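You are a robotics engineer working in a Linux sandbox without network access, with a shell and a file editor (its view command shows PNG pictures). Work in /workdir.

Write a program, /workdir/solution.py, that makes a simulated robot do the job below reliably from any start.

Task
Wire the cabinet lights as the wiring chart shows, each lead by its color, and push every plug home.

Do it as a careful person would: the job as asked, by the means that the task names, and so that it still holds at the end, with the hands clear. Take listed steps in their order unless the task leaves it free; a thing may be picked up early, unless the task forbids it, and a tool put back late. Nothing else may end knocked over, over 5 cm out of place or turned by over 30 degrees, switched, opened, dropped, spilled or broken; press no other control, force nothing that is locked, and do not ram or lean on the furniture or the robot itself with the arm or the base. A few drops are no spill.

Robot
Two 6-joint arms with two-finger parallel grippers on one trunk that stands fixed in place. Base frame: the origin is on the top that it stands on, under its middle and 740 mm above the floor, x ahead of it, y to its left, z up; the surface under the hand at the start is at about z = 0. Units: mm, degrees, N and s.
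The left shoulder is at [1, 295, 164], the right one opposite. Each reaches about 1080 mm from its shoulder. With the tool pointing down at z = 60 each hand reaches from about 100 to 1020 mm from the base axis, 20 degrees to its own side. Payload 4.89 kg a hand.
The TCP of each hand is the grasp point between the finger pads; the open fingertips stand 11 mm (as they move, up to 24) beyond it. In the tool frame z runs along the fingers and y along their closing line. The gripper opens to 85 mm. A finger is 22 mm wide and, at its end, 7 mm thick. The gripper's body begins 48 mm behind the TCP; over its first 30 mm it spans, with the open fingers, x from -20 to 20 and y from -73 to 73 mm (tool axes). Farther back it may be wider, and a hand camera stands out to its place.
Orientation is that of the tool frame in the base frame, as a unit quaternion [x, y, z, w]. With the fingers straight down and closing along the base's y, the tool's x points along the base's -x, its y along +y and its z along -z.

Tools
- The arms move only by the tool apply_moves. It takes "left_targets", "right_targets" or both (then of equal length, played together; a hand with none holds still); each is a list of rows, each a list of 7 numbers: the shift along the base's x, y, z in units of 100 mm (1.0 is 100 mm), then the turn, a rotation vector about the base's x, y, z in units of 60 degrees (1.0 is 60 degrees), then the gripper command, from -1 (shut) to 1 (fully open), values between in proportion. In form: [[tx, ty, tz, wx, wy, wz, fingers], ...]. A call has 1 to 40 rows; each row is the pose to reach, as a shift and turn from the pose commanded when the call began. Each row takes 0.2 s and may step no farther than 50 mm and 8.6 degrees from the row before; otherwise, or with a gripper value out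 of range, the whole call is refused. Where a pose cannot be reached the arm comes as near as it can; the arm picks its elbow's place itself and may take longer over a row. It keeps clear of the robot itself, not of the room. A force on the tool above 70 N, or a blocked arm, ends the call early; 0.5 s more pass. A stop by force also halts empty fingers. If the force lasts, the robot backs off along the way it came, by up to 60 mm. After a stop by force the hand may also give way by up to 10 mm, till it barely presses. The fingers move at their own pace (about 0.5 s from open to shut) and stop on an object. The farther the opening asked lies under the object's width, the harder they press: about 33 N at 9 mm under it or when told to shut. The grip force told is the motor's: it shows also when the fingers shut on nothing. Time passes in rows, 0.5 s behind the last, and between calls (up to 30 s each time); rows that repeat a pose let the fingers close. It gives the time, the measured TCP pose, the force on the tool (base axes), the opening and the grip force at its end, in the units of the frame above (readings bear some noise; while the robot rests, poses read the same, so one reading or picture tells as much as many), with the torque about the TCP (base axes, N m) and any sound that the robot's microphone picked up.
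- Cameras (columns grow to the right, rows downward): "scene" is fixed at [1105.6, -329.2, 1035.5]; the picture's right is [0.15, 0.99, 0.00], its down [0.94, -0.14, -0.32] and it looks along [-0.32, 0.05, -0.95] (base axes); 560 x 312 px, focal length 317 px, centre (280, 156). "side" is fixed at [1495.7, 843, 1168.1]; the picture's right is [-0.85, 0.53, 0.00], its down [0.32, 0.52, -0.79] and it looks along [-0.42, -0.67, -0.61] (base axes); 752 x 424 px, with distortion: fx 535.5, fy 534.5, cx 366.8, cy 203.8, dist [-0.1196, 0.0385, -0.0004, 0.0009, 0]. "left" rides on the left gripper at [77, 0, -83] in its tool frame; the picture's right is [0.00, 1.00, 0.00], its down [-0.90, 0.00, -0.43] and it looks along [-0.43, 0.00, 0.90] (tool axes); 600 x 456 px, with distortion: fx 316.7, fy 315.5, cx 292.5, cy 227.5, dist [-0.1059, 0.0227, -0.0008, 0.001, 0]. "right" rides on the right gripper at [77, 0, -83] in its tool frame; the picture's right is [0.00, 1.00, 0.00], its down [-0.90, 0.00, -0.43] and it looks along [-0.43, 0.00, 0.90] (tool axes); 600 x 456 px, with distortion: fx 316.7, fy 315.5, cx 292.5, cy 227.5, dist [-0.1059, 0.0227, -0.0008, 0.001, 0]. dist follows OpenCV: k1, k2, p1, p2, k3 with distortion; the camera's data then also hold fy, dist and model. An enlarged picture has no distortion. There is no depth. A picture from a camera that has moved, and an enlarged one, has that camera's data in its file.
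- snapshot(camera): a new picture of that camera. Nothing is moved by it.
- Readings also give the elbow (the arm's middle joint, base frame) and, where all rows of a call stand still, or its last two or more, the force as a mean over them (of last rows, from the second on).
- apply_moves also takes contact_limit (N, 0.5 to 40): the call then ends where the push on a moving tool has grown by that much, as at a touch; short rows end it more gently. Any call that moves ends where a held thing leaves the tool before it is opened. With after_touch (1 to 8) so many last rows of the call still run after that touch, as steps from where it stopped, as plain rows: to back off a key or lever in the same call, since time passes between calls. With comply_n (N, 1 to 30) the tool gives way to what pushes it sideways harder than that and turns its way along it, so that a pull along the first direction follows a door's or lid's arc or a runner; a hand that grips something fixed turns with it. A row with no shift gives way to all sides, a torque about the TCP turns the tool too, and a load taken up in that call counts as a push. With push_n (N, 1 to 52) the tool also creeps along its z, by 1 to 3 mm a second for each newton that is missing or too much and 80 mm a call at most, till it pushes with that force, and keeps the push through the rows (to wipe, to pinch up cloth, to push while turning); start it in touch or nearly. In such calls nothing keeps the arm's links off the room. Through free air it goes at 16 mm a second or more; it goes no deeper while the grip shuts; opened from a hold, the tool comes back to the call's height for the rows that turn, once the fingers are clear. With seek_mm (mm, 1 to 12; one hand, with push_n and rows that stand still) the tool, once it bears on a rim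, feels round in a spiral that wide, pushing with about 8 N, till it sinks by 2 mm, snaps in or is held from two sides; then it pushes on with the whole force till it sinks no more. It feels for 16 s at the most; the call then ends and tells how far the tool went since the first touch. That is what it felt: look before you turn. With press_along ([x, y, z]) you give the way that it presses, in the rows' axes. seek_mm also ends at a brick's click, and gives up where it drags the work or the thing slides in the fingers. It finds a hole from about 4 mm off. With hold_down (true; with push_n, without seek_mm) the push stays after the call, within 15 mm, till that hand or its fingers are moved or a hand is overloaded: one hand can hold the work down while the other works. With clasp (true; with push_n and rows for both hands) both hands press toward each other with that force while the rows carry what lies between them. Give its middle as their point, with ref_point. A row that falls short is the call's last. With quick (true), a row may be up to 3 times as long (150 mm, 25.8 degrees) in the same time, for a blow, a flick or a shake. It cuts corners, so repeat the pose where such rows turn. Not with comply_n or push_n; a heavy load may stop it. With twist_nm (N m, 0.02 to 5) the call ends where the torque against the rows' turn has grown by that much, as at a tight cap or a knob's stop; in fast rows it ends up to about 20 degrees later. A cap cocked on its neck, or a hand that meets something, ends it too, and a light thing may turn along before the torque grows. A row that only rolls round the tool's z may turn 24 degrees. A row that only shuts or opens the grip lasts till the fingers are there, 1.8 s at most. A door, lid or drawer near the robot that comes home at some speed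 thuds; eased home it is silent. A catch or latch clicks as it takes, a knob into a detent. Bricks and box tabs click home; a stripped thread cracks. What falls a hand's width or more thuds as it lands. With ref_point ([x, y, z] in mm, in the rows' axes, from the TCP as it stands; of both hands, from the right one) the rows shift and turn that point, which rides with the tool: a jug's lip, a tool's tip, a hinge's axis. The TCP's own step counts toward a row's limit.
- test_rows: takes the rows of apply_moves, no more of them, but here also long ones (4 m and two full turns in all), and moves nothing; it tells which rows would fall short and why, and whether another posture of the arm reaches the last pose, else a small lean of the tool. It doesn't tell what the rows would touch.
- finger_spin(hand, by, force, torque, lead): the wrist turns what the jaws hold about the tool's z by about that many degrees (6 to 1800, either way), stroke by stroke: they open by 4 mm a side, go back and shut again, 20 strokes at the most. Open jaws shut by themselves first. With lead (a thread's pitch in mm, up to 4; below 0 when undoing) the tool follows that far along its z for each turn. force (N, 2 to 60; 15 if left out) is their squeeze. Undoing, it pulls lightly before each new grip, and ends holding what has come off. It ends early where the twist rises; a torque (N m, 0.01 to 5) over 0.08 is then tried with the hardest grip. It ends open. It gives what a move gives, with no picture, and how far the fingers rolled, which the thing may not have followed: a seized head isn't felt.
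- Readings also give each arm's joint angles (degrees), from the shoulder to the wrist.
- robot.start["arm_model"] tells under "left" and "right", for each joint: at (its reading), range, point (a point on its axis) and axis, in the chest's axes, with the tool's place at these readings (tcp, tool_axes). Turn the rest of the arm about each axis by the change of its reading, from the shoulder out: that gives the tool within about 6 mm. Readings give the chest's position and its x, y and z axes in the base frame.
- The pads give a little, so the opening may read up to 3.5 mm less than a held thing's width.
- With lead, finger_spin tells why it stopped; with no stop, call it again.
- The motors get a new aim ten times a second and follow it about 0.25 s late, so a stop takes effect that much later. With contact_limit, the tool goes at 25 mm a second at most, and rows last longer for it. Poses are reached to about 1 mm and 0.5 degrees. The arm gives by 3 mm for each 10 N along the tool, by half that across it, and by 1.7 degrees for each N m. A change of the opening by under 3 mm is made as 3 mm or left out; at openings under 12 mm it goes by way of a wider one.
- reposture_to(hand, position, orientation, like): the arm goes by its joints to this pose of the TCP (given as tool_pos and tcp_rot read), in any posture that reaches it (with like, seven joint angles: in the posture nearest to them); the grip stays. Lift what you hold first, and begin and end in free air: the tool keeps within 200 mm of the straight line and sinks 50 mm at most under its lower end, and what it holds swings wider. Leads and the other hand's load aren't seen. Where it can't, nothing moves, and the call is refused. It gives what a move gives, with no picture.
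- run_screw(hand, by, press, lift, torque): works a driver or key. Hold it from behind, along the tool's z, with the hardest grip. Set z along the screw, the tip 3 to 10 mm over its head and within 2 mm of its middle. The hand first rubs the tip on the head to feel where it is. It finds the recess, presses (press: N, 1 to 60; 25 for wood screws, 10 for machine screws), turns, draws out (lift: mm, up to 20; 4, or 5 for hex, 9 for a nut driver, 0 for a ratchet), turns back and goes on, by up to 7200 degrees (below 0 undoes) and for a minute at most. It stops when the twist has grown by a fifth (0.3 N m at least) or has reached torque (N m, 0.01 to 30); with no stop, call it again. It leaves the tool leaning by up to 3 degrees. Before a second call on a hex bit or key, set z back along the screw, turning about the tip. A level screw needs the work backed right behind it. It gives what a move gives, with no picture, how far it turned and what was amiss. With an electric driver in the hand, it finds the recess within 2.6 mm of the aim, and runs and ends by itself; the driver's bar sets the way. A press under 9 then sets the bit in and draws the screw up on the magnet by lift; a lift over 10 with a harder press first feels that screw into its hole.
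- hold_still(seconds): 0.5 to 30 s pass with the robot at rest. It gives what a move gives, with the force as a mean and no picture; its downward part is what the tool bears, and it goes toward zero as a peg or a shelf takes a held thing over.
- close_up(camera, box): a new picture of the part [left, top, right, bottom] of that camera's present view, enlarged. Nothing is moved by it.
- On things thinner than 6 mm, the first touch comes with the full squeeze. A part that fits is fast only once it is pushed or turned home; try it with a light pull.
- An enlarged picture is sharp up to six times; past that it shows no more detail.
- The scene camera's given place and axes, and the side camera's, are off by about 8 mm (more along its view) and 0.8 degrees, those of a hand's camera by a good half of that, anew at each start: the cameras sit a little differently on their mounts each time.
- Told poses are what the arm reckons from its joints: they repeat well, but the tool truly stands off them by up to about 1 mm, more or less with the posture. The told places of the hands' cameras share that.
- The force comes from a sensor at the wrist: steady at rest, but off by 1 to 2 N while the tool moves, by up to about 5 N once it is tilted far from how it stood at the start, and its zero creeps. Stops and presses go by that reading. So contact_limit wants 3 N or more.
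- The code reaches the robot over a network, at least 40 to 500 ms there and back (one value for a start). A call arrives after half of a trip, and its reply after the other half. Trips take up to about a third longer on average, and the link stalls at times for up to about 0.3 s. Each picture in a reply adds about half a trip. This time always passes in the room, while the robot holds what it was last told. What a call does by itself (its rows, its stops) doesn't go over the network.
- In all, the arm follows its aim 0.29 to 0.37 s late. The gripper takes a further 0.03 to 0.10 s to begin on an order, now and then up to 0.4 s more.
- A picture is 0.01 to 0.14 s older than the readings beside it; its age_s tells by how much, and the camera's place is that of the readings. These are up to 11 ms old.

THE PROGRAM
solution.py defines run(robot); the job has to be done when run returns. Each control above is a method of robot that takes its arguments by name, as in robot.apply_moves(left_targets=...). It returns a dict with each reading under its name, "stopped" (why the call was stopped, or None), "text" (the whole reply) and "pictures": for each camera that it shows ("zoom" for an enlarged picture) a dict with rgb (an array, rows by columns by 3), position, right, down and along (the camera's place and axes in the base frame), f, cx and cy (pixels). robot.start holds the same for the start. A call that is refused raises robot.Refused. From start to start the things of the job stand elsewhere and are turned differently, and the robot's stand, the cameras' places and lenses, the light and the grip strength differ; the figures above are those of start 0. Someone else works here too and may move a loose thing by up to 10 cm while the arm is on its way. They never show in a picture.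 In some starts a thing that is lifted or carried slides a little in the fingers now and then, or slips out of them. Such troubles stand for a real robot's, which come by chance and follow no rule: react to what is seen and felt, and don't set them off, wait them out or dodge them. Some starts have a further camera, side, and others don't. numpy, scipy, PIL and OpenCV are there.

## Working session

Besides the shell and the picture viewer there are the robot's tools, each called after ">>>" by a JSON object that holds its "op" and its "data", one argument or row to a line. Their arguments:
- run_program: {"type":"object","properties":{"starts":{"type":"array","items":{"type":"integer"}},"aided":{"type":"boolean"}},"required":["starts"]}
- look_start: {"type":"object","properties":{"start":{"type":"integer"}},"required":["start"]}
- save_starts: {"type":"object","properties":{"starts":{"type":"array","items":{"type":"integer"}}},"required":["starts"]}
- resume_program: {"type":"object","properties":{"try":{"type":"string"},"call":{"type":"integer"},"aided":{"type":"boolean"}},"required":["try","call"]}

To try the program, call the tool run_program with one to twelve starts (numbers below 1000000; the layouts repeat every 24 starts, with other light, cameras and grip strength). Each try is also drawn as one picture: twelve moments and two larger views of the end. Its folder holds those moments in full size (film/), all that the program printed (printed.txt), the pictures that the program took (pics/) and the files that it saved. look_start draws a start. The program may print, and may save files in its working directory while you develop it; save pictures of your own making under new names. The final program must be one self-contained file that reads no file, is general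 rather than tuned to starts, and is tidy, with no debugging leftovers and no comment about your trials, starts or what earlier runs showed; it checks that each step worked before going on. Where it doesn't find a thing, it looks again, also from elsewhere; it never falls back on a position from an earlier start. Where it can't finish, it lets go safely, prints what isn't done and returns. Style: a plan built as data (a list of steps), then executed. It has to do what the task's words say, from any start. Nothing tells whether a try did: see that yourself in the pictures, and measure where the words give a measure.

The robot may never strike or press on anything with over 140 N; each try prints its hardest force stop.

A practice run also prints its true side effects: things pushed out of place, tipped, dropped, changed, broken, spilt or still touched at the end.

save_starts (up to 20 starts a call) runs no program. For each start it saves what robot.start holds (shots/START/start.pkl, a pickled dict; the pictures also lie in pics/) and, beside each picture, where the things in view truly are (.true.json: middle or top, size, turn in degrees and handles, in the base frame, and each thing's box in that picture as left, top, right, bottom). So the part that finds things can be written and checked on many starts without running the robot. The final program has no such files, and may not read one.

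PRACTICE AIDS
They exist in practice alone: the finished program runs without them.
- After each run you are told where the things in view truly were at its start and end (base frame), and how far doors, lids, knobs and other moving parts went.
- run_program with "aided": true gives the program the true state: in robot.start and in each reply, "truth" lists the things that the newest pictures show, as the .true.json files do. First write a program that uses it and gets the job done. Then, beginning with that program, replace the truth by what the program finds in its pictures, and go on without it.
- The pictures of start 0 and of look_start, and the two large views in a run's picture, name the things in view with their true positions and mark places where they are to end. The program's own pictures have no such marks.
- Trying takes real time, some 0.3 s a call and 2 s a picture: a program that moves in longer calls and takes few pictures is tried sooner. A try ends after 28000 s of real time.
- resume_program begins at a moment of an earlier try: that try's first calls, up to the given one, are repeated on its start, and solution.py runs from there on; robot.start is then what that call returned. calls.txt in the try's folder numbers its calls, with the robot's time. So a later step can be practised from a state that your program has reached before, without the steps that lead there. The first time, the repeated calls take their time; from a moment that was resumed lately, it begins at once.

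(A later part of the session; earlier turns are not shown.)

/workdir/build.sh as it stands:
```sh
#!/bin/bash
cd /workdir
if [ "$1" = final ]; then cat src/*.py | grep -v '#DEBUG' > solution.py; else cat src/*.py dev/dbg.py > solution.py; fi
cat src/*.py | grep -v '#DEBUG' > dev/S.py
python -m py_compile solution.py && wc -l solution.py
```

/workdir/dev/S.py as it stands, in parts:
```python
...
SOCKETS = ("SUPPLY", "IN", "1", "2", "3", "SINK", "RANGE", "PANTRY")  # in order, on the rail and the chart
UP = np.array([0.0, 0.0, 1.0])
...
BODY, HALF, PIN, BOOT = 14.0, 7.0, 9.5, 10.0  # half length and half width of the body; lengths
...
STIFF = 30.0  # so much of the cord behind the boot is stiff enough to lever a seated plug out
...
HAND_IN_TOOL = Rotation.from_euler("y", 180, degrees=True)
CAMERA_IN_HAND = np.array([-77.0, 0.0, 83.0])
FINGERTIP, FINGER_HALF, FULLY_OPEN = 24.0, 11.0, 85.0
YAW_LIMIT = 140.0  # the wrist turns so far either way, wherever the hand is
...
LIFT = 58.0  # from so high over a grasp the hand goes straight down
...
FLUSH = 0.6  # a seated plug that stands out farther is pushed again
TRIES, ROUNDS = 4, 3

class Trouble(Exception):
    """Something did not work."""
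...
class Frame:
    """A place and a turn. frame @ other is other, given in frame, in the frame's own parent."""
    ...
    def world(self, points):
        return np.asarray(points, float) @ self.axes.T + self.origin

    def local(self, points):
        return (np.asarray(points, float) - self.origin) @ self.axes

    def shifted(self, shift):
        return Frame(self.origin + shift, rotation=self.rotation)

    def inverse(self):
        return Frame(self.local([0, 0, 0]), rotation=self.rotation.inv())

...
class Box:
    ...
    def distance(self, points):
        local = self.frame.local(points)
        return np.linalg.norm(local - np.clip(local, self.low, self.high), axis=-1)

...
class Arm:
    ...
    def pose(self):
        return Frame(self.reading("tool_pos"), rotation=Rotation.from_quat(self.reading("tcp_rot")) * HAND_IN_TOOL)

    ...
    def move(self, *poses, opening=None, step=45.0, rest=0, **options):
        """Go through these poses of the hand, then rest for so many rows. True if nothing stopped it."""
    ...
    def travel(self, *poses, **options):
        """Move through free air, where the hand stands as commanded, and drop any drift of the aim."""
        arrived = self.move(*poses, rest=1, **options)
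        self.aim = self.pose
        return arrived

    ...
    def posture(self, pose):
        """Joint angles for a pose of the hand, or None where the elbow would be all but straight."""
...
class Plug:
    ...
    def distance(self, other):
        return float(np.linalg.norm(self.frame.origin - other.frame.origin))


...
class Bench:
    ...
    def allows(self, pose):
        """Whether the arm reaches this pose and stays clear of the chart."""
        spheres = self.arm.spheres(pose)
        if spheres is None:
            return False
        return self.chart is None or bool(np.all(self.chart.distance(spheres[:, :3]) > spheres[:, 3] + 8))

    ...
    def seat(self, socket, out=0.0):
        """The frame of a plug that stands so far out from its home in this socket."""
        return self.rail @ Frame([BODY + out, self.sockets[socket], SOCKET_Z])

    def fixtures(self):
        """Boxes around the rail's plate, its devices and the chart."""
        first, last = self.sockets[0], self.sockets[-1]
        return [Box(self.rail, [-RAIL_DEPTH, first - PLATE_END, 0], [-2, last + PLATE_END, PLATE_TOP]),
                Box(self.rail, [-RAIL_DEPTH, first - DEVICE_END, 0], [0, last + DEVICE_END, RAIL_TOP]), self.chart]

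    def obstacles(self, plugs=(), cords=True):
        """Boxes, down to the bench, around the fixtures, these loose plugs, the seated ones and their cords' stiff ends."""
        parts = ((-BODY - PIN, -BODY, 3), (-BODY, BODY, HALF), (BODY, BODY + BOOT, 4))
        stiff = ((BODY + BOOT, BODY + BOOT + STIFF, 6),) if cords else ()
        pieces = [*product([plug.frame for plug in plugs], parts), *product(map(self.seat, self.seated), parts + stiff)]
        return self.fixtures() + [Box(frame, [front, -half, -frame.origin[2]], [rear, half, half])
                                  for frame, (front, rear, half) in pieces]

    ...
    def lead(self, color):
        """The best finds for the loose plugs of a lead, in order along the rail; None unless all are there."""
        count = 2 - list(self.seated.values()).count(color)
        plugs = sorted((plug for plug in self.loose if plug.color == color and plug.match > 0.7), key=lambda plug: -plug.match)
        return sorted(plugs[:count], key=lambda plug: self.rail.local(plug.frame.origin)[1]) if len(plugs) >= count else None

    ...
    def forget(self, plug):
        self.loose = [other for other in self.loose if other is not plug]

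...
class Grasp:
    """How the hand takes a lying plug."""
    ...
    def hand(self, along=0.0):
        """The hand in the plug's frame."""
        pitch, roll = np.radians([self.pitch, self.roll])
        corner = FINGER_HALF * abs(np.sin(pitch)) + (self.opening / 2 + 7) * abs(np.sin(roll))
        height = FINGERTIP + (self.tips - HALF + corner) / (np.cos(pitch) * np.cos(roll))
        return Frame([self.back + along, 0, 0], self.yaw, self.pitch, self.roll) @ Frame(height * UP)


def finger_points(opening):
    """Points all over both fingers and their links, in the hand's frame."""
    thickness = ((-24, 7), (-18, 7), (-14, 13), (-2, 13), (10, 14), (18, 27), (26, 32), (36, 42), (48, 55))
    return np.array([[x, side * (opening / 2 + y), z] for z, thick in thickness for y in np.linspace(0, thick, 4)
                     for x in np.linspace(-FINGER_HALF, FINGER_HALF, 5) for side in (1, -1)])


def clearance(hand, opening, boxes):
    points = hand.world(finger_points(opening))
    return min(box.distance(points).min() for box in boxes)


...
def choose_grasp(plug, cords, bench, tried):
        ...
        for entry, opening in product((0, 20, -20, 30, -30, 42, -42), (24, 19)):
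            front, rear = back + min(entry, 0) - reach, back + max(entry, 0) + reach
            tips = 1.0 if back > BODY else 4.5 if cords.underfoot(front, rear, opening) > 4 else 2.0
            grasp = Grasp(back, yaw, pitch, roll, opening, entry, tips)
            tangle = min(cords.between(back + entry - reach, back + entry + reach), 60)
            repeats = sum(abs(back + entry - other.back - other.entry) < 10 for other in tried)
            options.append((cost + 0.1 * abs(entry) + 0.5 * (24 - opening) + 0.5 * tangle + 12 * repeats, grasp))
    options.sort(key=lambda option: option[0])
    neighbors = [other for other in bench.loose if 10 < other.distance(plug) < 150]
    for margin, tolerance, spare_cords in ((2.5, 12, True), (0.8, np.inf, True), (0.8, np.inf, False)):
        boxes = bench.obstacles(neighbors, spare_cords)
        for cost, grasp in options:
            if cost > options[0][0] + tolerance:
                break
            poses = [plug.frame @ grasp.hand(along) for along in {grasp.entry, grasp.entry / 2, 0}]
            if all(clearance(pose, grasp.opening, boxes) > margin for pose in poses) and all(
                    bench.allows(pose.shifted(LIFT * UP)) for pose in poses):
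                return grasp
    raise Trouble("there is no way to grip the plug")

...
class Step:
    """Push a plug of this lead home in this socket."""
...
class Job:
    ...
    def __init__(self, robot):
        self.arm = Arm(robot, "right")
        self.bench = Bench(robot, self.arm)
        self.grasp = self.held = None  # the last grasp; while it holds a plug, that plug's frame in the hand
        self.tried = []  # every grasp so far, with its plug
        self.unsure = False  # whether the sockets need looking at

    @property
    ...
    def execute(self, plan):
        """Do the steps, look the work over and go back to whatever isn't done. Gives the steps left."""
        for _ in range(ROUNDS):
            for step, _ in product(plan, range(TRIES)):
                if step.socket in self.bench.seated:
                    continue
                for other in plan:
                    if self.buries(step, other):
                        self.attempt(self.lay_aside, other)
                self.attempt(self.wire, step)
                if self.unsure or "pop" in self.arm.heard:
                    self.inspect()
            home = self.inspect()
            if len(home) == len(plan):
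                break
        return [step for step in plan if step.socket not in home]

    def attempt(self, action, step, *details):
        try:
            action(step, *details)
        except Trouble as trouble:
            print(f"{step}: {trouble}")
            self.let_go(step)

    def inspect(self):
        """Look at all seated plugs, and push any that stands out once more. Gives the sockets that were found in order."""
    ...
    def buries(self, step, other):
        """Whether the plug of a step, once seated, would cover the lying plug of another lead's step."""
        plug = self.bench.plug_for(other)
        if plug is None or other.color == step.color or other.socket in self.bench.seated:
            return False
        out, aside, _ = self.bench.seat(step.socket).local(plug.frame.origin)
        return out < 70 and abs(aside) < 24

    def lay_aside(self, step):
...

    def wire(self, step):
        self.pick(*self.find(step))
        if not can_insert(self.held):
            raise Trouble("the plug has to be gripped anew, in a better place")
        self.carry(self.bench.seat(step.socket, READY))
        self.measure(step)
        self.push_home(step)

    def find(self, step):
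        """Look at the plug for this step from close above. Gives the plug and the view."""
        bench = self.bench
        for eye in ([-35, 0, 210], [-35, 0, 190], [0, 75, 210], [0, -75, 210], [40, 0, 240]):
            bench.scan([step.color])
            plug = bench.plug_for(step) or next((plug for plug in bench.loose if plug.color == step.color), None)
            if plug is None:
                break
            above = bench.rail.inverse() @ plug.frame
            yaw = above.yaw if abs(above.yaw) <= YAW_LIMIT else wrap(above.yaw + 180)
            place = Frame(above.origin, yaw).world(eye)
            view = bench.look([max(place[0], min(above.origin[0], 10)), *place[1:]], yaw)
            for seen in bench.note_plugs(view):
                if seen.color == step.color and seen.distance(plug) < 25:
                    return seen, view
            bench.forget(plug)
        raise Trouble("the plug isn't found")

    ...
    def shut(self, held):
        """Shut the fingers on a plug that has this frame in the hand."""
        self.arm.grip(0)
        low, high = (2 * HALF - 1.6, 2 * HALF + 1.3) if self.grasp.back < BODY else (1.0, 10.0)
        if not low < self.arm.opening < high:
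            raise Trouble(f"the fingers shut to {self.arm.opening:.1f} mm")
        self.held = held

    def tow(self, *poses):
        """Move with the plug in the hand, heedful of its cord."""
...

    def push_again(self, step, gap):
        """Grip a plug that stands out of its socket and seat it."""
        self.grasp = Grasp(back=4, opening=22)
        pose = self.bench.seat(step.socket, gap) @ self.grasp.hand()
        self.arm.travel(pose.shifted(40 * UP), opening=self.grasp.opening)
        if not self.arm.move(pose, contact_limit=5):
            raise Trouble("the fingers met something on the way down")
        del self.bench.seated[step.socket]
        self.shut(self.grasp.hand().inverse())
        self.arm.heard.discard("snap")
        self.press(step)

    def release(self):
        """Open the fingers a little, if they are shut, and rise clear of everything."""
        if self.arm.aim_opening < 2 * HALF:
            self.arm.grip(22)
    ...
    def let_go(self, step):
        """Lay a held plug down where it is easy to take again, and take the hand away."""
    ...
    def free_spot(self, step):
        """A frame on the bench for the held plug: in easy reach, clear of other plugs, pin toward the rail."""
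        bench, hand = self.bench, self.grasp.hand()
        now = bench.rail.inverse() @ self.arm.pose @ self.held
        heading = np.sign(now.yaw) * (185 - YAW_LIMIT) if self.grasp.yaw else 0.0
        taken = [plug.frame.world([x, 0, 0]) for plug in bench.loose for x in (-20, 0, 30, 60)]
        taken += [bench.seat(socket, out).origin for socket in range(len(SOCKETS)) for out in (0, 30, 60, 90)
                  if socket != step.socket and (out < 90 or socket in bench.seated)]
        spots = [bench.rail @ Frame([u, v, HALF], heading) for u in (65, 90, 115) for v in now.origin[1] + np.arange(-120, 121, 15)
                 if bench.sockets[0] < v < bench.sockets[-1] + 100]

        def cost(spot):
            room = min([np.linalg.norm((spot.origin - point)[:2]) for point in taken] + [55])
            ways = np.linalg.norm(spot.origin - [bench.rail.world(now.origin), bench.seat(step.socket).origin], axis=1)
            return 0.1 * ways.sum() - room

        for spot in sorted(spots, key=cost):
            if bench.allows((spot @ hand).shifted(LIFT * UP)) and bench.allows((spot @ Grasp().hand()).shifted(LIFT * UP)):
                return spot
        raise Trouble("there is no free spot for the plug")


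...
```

View /workdir/dev/t.png

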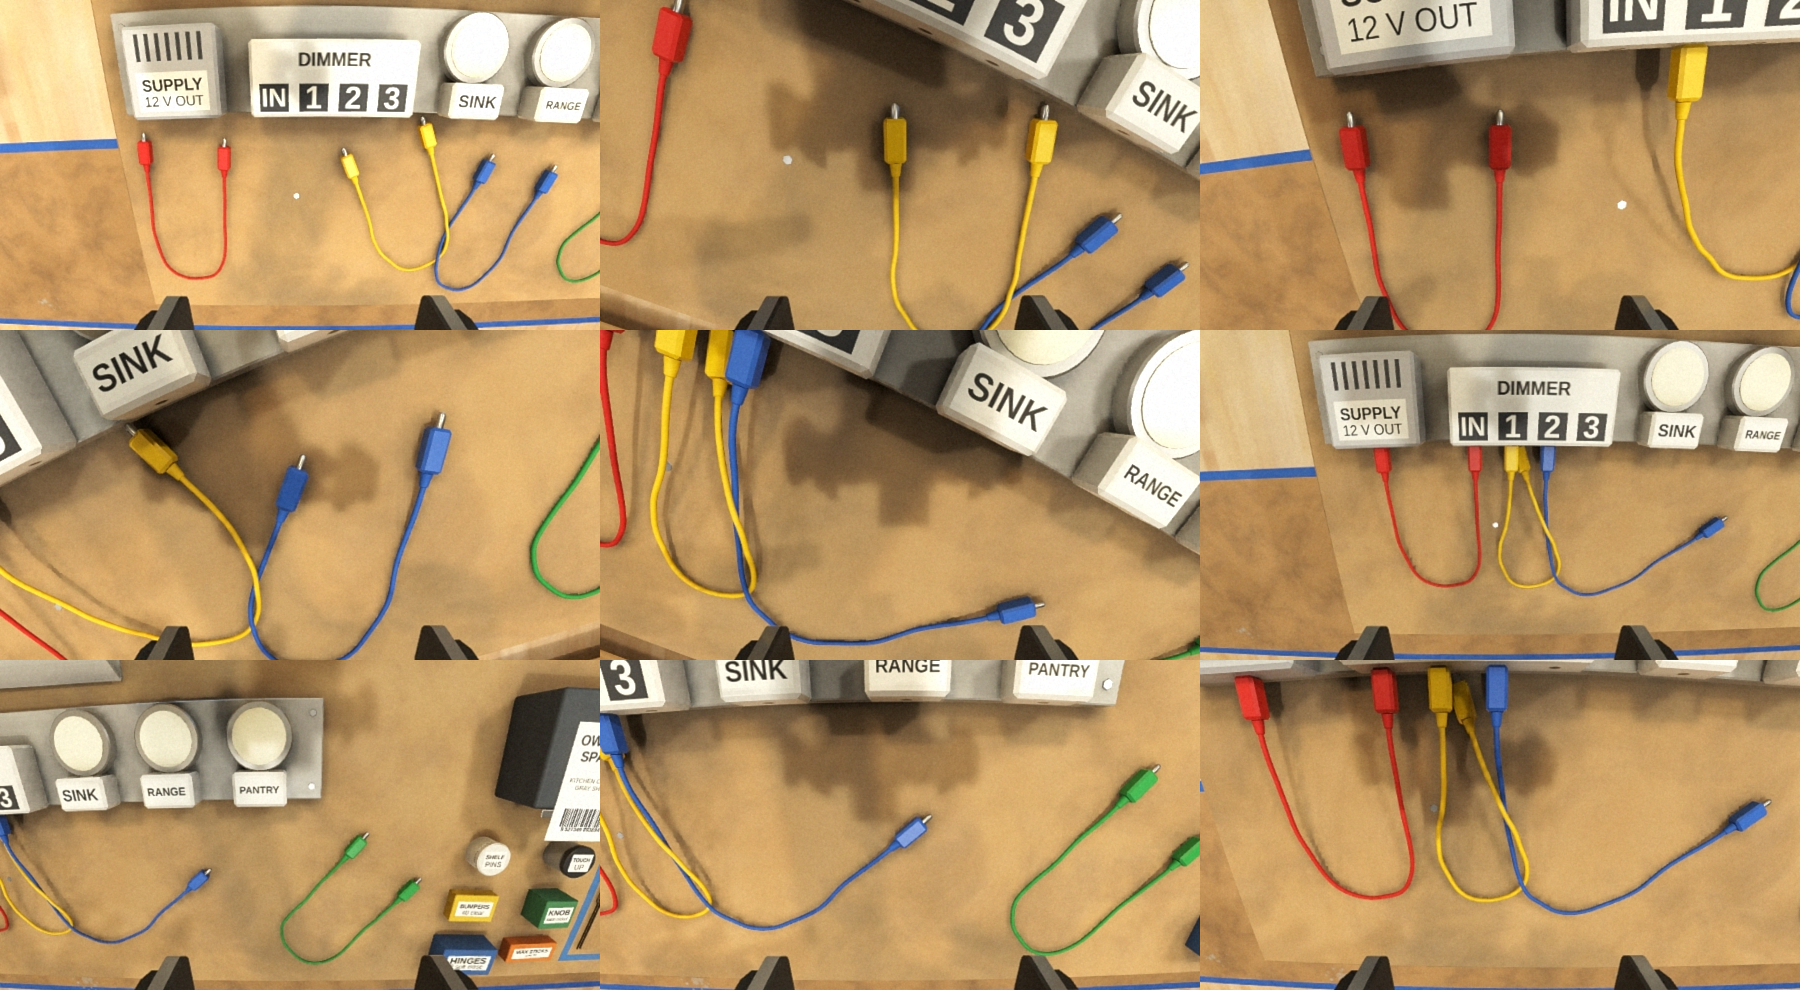

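```bash
cd /workdir; python - <<'E'
def sub(p,a,b):
    s=open(p).read(); assert s.count(a)==1,(p,a,s.count(a)); open(p,'w').write(s.replace(a,b))
p='src/h_job.py'
sub(p,'''        self.unsure = False  # whether the sockets need looking at
''','''        self.sought = None  # a plug that was seen, until it is gripped
        self.queue, self.unplugged = [], 0  # the steps ahead; how many were undone to make room
        self.unsure = False  # whether the sockets need looking at
''')
sub(p,'''        for _ in range(ROUNDS):
            for step, _ in product(plan, range(TRIES)):
                if step.socket in self.bench.seated:
                    continue
                for other in plan:
                    if self.buries(step, other):
                        self.attempt(self.lay_aside, other)
                self.attempt(self.wire, step)
                if self.unsure or "pop" in self.arm.heard:
                    self.inspect()
            home = self.inspect()
            if len(home) == len(plan):
                break
        return [step for step in plan if step.socket not in home]
''','''        for _ in range(ROUNDS):
            self.queue = [step for step in plan if step.socket not in self.bench.seated]
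            while self.queue:
                self.complete(self.queue.pop(0))
            home = self.inspect()
            if len(home) == len(plan):
                break
        return [step for step in plan if step.socket not in home]

    def complete(self, step):
        """Try a step until its plug is seated."""
        for _ in range(TRIES):
            for other in self.queue:
                if self.buries(step, other):
                    self.attempt(self.lay_aside, other)
            self.attempt(self.wire, step)
            if self.sought:
                self.attempt(self.make_room, step, self.sought)
            if self.unsure or "pop" in self.arm.heard:
                self.inspect()
            if step.socket in self.bench.seated:
                return
''')
sub(p,'''        if plug is None or other.color == step.color or other.socket in self.bench.seated:
            return False
        out, aside, _ = self.bench.seat(step.socket).local(plug.frame.origin)
        return out < 70 and abs(aside) < 24
''','''        return plug is not None and other.color != step.color and self.bench.beside(step.socket, plug) < 24
''')
sub(p,'''    def wire(self, step):
''','''    def make_room(self, step, plug):
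        """Help a plug that could not be gripped: unplug what stands over it, or rake it in if it lies far out."""
        bench, self.sought = self.bench, None
        bench.forget(plug)
        bench.loose.append(plug)
        socket = min(bench.seated, key=lambda socket: bench.beside(socket, plug), default=None)
        if socket is not None and bench.beside(socket, plug) < 38 and self.unplugged < len(SOCKETS):
            self.attempt(self.unplug, Step(bench.seated[socket], socket))
        elif self.arm.posture((plug.frame @ Grasp().hand()).shifted(LIFT * UP)) is None:
            self.rake_in(plug)

    def unplug(self, step):
        """Take a seated plug out and lay it aside; its step comes next."""
        self.unplugged += 1
        self.grip_seated(step, 0.0)
        self.queue.insert(0, step)
        self.let_go(step)

    def rake_in(self, plug):
        """Lean the shut fingers out over a plug and draw it toward the robot."""
        x, y, _ = plug.frame.origin - self.arm.shoulder
        outward, boxes = Frame(plug.frame.origin, np.degrees(np.arctan2(y, x))), self.bench.obstacles()
        for lean, side in product((20, 28, 36), (1, -1)):
            rake = Grasp(back=30, yaw=90 * side, roll=-lean * side, opening=0)
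            start, end = outward @ rake.hand(), outward @ rake.hand(-70)
            if self.bench.allows(start.shifted(LIFT * UP)) and clearance(end, 0, boxes) > 3:
                self.arm.travel(start.shifted(LIFT * UP), opening=0)
                self.arm.move(start, end, contact_limit=5)
                self.arm.travel(self.arm.pose.shifted(LIFT * UP))
                return
        raise Trouble("the plug is out of reach")

    def wire(self, step):
''')
sub(p,'''        bench = self.bench
        for eye in''','''        bench, self.sought = self.bench, None
        for eye in''')
sub(p,'''                break
            above = bench.rail''','''                break
            self.sought, above = plug, bench.rail''')
sub(p,'''                    return seen, view
''','''                    self.sought = seen
                    return seen, view
''')
sub(p,'''        self.held = held

''','''        self.held, self.sought = held, None

''')
sub(p,'''    def push_again(self, step, gap):
        """Grip a plug that stands out of its socket and seat it."""
        self.grasp''','''    def grip_seated(self, step, gap):
        """Grip a plug that is in its socket and stands out so far."""
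        self.grasp''')
sub(p,'''        del self.bench.seated[step.socket]
        self.shut(self.grasp.hand().inverse())
        self.arm.heard.discard("snap")
''','''        self.shut(self.grasp.hand().inverse())
        del self.bench.seated[step.socket]

    def push_again(self, step, gap):
        self.grip_seated(step, gap)
        self.arm.heard.discard("snap")
''')
sub(p,'''            if bench.allows((spot @ hand).shifted(LIFT * UP)) and bench.allows((spot @ Grasp().hand()).shifted(LIFT * UP)):
                return spot
''','''            if clearance(spot @ hand, 22, bench.obstacles()) > 2 and all(
                    bench.allows(pose.shifted(LIFT * UP)) for pose in (spot @ hand, spot @ Grasp().hand())):
                return spot
''')
p='src/g_grasp.py'
sub(p,'''    points = hand.world(finger_points(opening))
    return min(box.distance(points).min() for box in boxes)
''','''    """How near the fingers or the camera come to these boxes."""
    points, camera = hand.world(finger_points(opening)), hand.world(CAMERA_IN_HAND)
    return min(min(box.distance(points).min(), box.distance(camera) - CAMERA_RADIUS) for box in boxes)
''')
sub(p,'''    neighbors = [other for other in bench.loose if 10 < other.distance(plug) < 150]
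    for margin, tolerance, spare_cords in ((2.5, 12, True), (0.8, np.inf, True), (0.8, np.inf, False)):
        boxes = bench.obstacles(neighbors, spare_cords)
''','''    boxes = bench.obstacles([other for other in bench.loose if 10 < other.distance(plug) < 150])
    for margin, tolerance in ((2.5, 12), (0.8, np.inf)):
''')
p='src/f_bench.py'
sub(p,"def obstacles(self, plugs=(), cords=True):","def obstacles(self, plugs=()):")
sub(p,"((BODY + BOOT, BODY + BOOT + STIFF, 6),) if cords else ()","((BODY + BOOT, BODY + BOOT + STIFF, 6),)")
sub(p,'''    def fixtures(self):
''','''    def beside(self, socket, plug):
        """How far a lying plug is to the side of a socket, if it is near enough to the rail to be under its lead."""
        out, aside, _ = self.seat(socket).local(plug.frame.origin)
        return abs(aside) if out < 72 else np.inf

    def fixtures(self):
''')
p='src/a_head.py'
sub(p,"CAMERA_IN_HAND = np.array([-77.0, 0.0, 83.0])\n","CAMERA_IN_HAND, CAMERA_RADIUS = np.array([-77.0, 0.0, 83.0]), 30.0\n")
sub(p,"TRIES, ROUNDS = 4, 3","TRIES, ROUNDS = 5, 3")
E
./build.sh; grep -n -E 'wire yellow lead into RANGE' -A3 runs/022_start239/log.txt | head -5 | cut -c1-150; grep -E 'Grasp' runs/022_start239/log.txt | tail -4; sed -n '78,86p' runs/022_start239/calls.txt | cut -c1-100
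python - <<'E'
import sys; sys.path.insert(0,'/workdir/dev')
import S, numpy as np
np.set_printoptions(suppress=True,precision=2)
for side in (1,-1):
    h=S.Grasp(back=30,yaw=90*side,roll=-28*side,opening=0).hand(); print(h.origin,h.axes[:,2],h.world([0,0,-24]))
E
```

```text
1287 solution.py
95:===== wire yellow lead into RANGE
96-  #67 t 138.5 r pos [ 870.4 -340.8  134. ] [24.   0.2 -0.3] err [0.  0.6 0. ] F [ 0.4 -0.6 -0.4] open 85.1 j4 51.9   
97-  picture call 68 snapshot
98-  plugs: b[102. 247.]/-50 m0.96
--
Grasp(back=3, yaw=0.0, pitch=0, roll=0, opening=24, entry=0, tips=2.0) plug [101.25 245.93   7.  ] -49.27029695320439
Grasp(back=3, yaw=0.0, pitch=0, roll=0, opening=24, entry=0, tips=2.0) plug [ 58.05 444.69   7.  ] -39.155723909022136
Grasp(back=3, yaw=0.0, pitch=0, roll=10, opening=24, entry=0, tips=2.0) plug [138.76 330.86   7.  ] -74.42063344753909
Grasp(back=6, yaw=0.0, pitch=0, roll=0, opening=24, entry=0, tips=2.0) plug [ 22.03 270.12   7.  ] -19.329218621964014
78 161.4 s snapshot
79 167.5 s apply_moves
80 167.5 s snapshot
81 174.3 s apply_moves
82 174.4 s snapshot
83 180.3 s apply_moves
84 180.4 s snapshot
85 184.8 s apply_moves
86 184.9 s snapshot
[19.64  0.   19.48] [-0.47  0.    0.88] [30.91 -0.   -1.71]
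[19.64 -0.   19.48] [-0.47 -0.    0.88] [30.91  0.   -1.71]
```

```bash
cd /workdir && ls && wc -l src/*.py && cat src/a_head.py src/b_arm.py
```

```text
__pycache__
build.sh
dev
keep
pics
runs
shots
solution.py
src
start0
  179 src/a_head.py
  100 src/b_arm.py
  104 src/c_rail.py
   78 src/d_color.py
  120 src/e_plug.py
  186 src/f_bench.py
   94 src/g_grasp.py
  365 src/h_job.py
 1226 total
"""Wire the cabinet lights as the wiring chart shows and push every plug home.

The right hand does the work and its camera does the looking. The program finds the rail, calibrates
the camera on it, finds the sockets, reads the chart, builds a list of steps and carries them out.
Lengths are in mm, angles in degrees and forces in N.
"""
from dataclasses import dataclass
from itertools import combinations, permutations, product

import cv2
import numpy as np
from scipy.ndimage import gaussian_filter1d, map_coordinates
from scipy.optimize import least_squares
from scipy.spatial.transform import Rotation

COLORS = ("red", "yellow", "blue", "green")
SOCKETS = ("SUPPLY", "IN", "1", "2", "3", "SINK", "RANGE", "PANTRY")  # in order, on the rail and the chart
UP = np.array([0.0, 0.0, 1.0])
BURNT = 245  # a color channel that reads more may be cut off

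# The rail. Its frame: u out of the socket faces, v along them from the dimmer's middle, z up.
RAIL_TOP, RAIL_DEPTH, PLATE_TOP = 55.3, 105.0, 21.0
PLATE_END, DEVICE_END = 66.0, 48.0  # how far the plate and the devices go on beyond the outer sockets
LABEL_U, LABEL_PITCH, LABEL_HALF = -18.9, 38.0, np.array([12.9, 13.9])
SOCKET_Z, SOCKET_RADIUS = 36.0, 3.35

# The chart. Its frame: origin under the middle of its top edge, x toward its reader.
CHART_TOP, CHART_HALF, CHART_LEAN, TERMINAL_Z = 265.0, 210.0, 29.0, 180.0

# A plug. Its frame: origin in the middle of the body, x toward the cord.
BODY, HALF, PIN, BOOT = 14.0, 7.0, 9.5, 10.0  # half length and half width of the body; lengths
SLACK = 250.0  # a plug that is carried farther than this from its mate drags it along
STIFF = 30.0  # so much of the cord behind the boot is stiff enough to lever a seated plug out

# The hand. Its frame: origin at the TCP, x away from the camera, y the closing line, z toward the wrist.
HAND_IN_TOOL = Rotation.from_euler("y", 180, degrees=True)
CAMERA_IN_HAND, CAMERA_RADIUS = np.array([-77.0, 0.0, 83.0]), 30.0
FINGERTIP, FINGER_HALF, FULLY_OPEN = 24.0, 11.0, 85.0
YAW_LIMIT = 140.0  # the wrist turns so far either way, wherever the hand is
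IN_HAND_BOX = [205, 180, 380, 340]  # the part of the hand's picture that shows a held plug

# The motions.
SAFE_Z, CLEAR_Z = 360.0, 115.0  # at these heights the hand passes over the chart, and over the rail
LIFT = 58.0  # from so high over a grasp the hand goes straight down
LANE, CARRY_Z = 75.0, 58.0  # a plug is carried so far in front of the rail, and so high
READY = 30.0  # so far out from home a plug is looked at before it goes in
FLUSH = 0.6  # a seated plug that stands out farther is pushed again
TRIES, ROUNDS = 5, 3


class Trouble(Exception):
    """Something did not work."""


def wrap(angle):
    return (angle + 180.0) % 360.0 - 180.0


def ramp(values, low, high):
    return np.clip((values - low) / (high - low), 0, 1)


def grid(origin, across, down, columns, rows):
    """Points of a plane, laid out like the pixels of a picture."""
    return origin + np.arange(rows)[:, None, None] * down + np.arange(columns)[None, :, None] * across


class Frame:
    """A place and a turn. frame @ other is other, given in frame, in the frame's own parent."""

    def __init__(self, origin, yaw=0.0, pitch=0.0, roll=0.0, rotation=None):
        self.origin = np.array(origin, float)
        if rotation is None:
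            rotation = Rotation.from_euler("ZYX", [yaw, pitch, roll], degrees=True)
        self.rotation, self.axes = rotation, rotation.as_matrix()

    @property
    def angles(self):
        return self.rotation.as_euler("ZYX", degrees=True)

    @property
    def yaw(self):
        return float(self.angles[0])

    def world(self, points):
        return np.asarray(points, float) @ self.axes.T + self.origin

    def local(self, points):
        return (np.asarray(points, float) - self.origin) @ self.axes

    def shifted(self, shift):
        return Frame(self.origin + shift, rotation=self.rotation)

    def inverse(self):
        return Frame(self.local([0, 0, 0]), rotation=self.rotation.inv())

    def __matmul__(self, other):
        return Frame(self.world(other.origin), rotation=self.rotation * other.rotation)


class Box:
    """A box between two corners in a frame."""

    def __init__(self, frame, low, high):
        self.frame, self.low, self.high = frame, np.array(low, float), np.array(high, float)

    @property
    def corners(self):
        return self.frame.world(list(product(*zip(self.low, self.high))))

    def distance(self, points):
        local = self.frame.local(points)
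        return np.linalg.norm(local - np.clip(local, self.low, self.high), axis=-1)

    def hides(self, eye, points):
        """Whether it stands between the eye and these points."""
        start = self.frame.local(eye)
        ways = self.frame.local(points) - start + 1e-9
        first, second = (self.low - start) / ways, (self.high - start) / ways
        return np.minimum(first, second).max(axis=-1) < np.minimum(np.maximum(first, second).min(axis=-1), 1)


class View:
    """A picture with its camera's geometry. mount corrects the told place: a shift and a turn."""

    def __init__(self, picture, mount):
        self.rgb = np.asarray(picture["rgb"], np.float32)
        self.grey = self.rgb.mean(axis=2)
        self.size = np.array(self.grey.shape[::-1])
        self.told_place = np.array(picture["position"], float)
        told = np.array([picture["right"], picture["down"], picture["along"]], float).T
        self.told_axes = Rotation.from_matrix(told).as_matrix()
        self.focal = np.array([picture["f"], picture.get("fy", picture["f"])], float)
        self.centre = np.array([picture["cx"], picture["cy"]], float) - 0.5
        self.dist = np.array(picture.get("dist", np.zeros(5)), float)
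        self.colors = {}
        self.remount(mount)

    def remount(self, mount):
        self.place = self.told_place + self.told_axes @ mount[:3]
        self.axes = self.told_axes @ Rotation.from_rotvec(mount[3:], degrees=True).as_matrix()

    def project(self, points):
        """Pixels of these points; those far out of view land far outside the picture."""
        q = (np.asarray(points, float) - self.place) @ self.axes
        depth = np.maximum(q[..., 2], 1e-3)
        x, y = q[..., 0] / depth, q[..., 1] / depth
        k1, k2, p1, p2, k3 = self.dist
        r2 = np.minimum(x * x + y * y, 2.5)
        gain = 1 + r2 * (k1 + r2 * (k2 + r2 * k3))
        bent = np.stack([x * gain + 2 * p1 * x * y + p2 * (r2 + 2 * x * x),
                         y * gain + p1 * (r2 + 2 * y * y) + 2 * p2 * x * y], axis=-1)
        return np.clip(bent * self.focal + self.centre, -9999, 9999)

    def shows(self, points, margin):
        pixels = self.project(points)
        return bool(np.all((pixels > margin) & (pixels < self.size - margin)))

    def rays(self, pixels):
        """Directions through these pixels, in the camera's own axes."""
        pixels = np.asarray(pixels, float)
        flat = ((pixels - self.centre) / self.focal).reshape(-1, 1, 2)
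        straight = cv2.undistortPointsIter(flat, np.eye(3), self.dist, None, None, (3, 30, 1e-9))
        return np.concatenate([straight.reshape(pixels.shape), np.ones(pixels.shape[:-1] + (1,))], axis=-1)

    def hit(self, rays, point, normal):
        """Where these rays meet a plane."""
        ways = rays @ self.axes.T
        return self.place + ways * (((point - self.place) @ normal) / (ways @ normal))[..., None]

    def sample(self, image, points, outside=0.0):
        """The image's values at a grid of points."""
        pixels = self.project(points).astype(np.float32)
        return cv2.remap(image, pixels[..., 0], pixels[..., 1], cv2.INTER_LINEAR,
                         borderMode=cv2.BORDER_CONSTANT, borderValue=outside)

    def other_colors(self, color):
        return np.max([mask for name, mask in self.colors.items() if name != color], axis=0)


# ---------------------------------------------------------------- the arm

class Arm:
    """One arm: moves its hand to absolute poses and knows which poses it can take."""

    def __init__(self, robot, side):
        self.robot, self.side, self.reply = robot, side, robot.start
        self.model = robot.start["arm_model"][side]
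        self.chest = np.array(robot.start["chest position"], float)
        self.shoulder = self.chest + self.model["point"][0]
        self.aim, self.aim_opening = self.pose, min(self.opening, FULLY_OPEN)
        self.heard = set()  # the sounds since this set was last cleared

    def reading(self, name):
        return np.array(self.reply[f"{self.side}_{name}"], float)

    @property
    def pose(self):
        return Frame(self.reading("tool_pos"), rotation=Rotation.from_quat(self.reading("tcp_rot")) * HAND_IN_TOOL)

    @property
    def opening(self):
        return float(self.reading("opening"))

    def move(self, *poses, opening=None, step=45.0, rest=0, **options):
        """Go through these poses of the hand, then rest for so many rows. True if nothing stopped it."""
        rows, last = [], self.aim
        for pose in poses:
            shift, turn = pose.origin - last.origin, pose.angles - last.angles
            count = int(np.ceil(max(np.linalg.norm(shift) / step, np.abs(turn).sum() / 8, 0.5)))
            rows += [Frame(last.origin + shift * part, *(last.angles + turn * part)) for part in np.arange(1, count + 1) / count]
            last = pose
        rows += [last] * rest
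        self.aim_opening = self.aim_opening if opening is None else opening
        while rows:
            count = 1
            while count < min(len(rows), 40) and (rows[count].rotation * self.aim.rotation.inv()).magnitude() < 2.9:
                count += 1
            if not self.play(rows[:count], options):
                return False
            rows = rows[count:]
        return True

    def play(self, rows, options):
        targets = [[*((row.origin - self.aim.origin) / 100).tolist(),
                    *((row.rotation * self.aim.rotation.inv()).as_rotvec(degrees=True) / 60).tolist(),
                    float(2 * self.aim_opening / FULLY_OPEN - 1)] for row in rows]
        self.reply = self.robot.apply_moves(**{f"{self.side}_targets": targets}, **options)
        sounds = " ".join(line for line in self.reply["text"].splitlines() if line.startswith("heard"))
        self.heard |= {sound for sound in ("snap", "pop") if sound in sounds}
        log_move(self, rows[-1], options)  #DEBUG
        arrived = not self.reply["stopped"] and np.linalg.norm(self.pose.origin - rows[-1].origin) < 15
        self.aim = rows[-1] if arrived else self.pose
        return arrived

    def travel(self, *poses, **options):
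        """Move through free air, where the hand stands as commanded, and drop any drift of the aim."""
        arrived = self.move(*poses, rest=1, **options)
        self.aim = self.pose
        return arrived

    def grip(self, opening):
        self.move(opening=opening, rest=1)

    def chain(self, angles):
        """Joint points, joint axes, tool position and tool axes at these joint angles."""
        turn, shift, points, axes = np.eye(3), self.chest, [], []
        for angle, zero, point, axis in zip(angles, self.model["at"], self.model["point"], self.model["axis"]):
            points.append(turn @ point + shift)
            axes.append(turn @ axis)
            spin = cv2.Rodrigues(axes[-1] * np.radians(angle - zero))[0]
            turn, shift = spin @ turn, spin @ (shift - points[-1]) + points[-1]
        return np.array(points), np.array(axes), turn @ self.model["tcp"] + shift, turn @ np.array(self.model["tool_axes"]).T

    def posture(self, pose):
        """Joint angles for a pose of the hand, or None where the elbow would be all but straight."""
        angles, wanted = np.array(self.model["at"], float), pose.rotation * HAND_IN_TOOL
        for _ in range(40):
            points, axes, tcp, tool = self.chain(angles)
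            error = np.concatenate([pose.origin - tcp, 300 * (wanted * Rotation.from_matrix(tool.T)).as_rotvec()])
            if np.linalg.norm(error) < 0.5:
                return angles
            jacobian = np.hstack([np.cross(axes, tcp - points), 300 * axes]).T
            change = np.degrees(np.linalg.lstsq(jacobian, error, rcond=None)[0])
            angles += change * min(1.0, 25 / np.abs(change).max())
            angles[3] = max(angles[3], 22.0)
        return None

    def spheres(self, pose):
        """Spheres (x, y, z, radius) that cover the arm, the hand and its camera; None out of reach."""
        angles = self.posture(pose)
        if angles is None:
            return None
        points, axes, _, _ = self.chain(angles)
        outer_elbow = points[3] + axes[3] * ((points[1] - points[3]) @ axes[3])
        parts = ((points[1], outer_elbow, 60), (outer_elbow, points[3], 65), (points[3], points[4], 48),
                 (points[4], points[5], 55), (points[5], points[6], 55), (points[6], pose.world([0, 0, 30]), 60),
                 (pose.world([0, 0, 120]), pose.world(CAMERA_IN_HAND), 35))
        return np.vstack([np.linspace([*a, radius], [*b, radius], 12) for a, b, radius in parts])
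```

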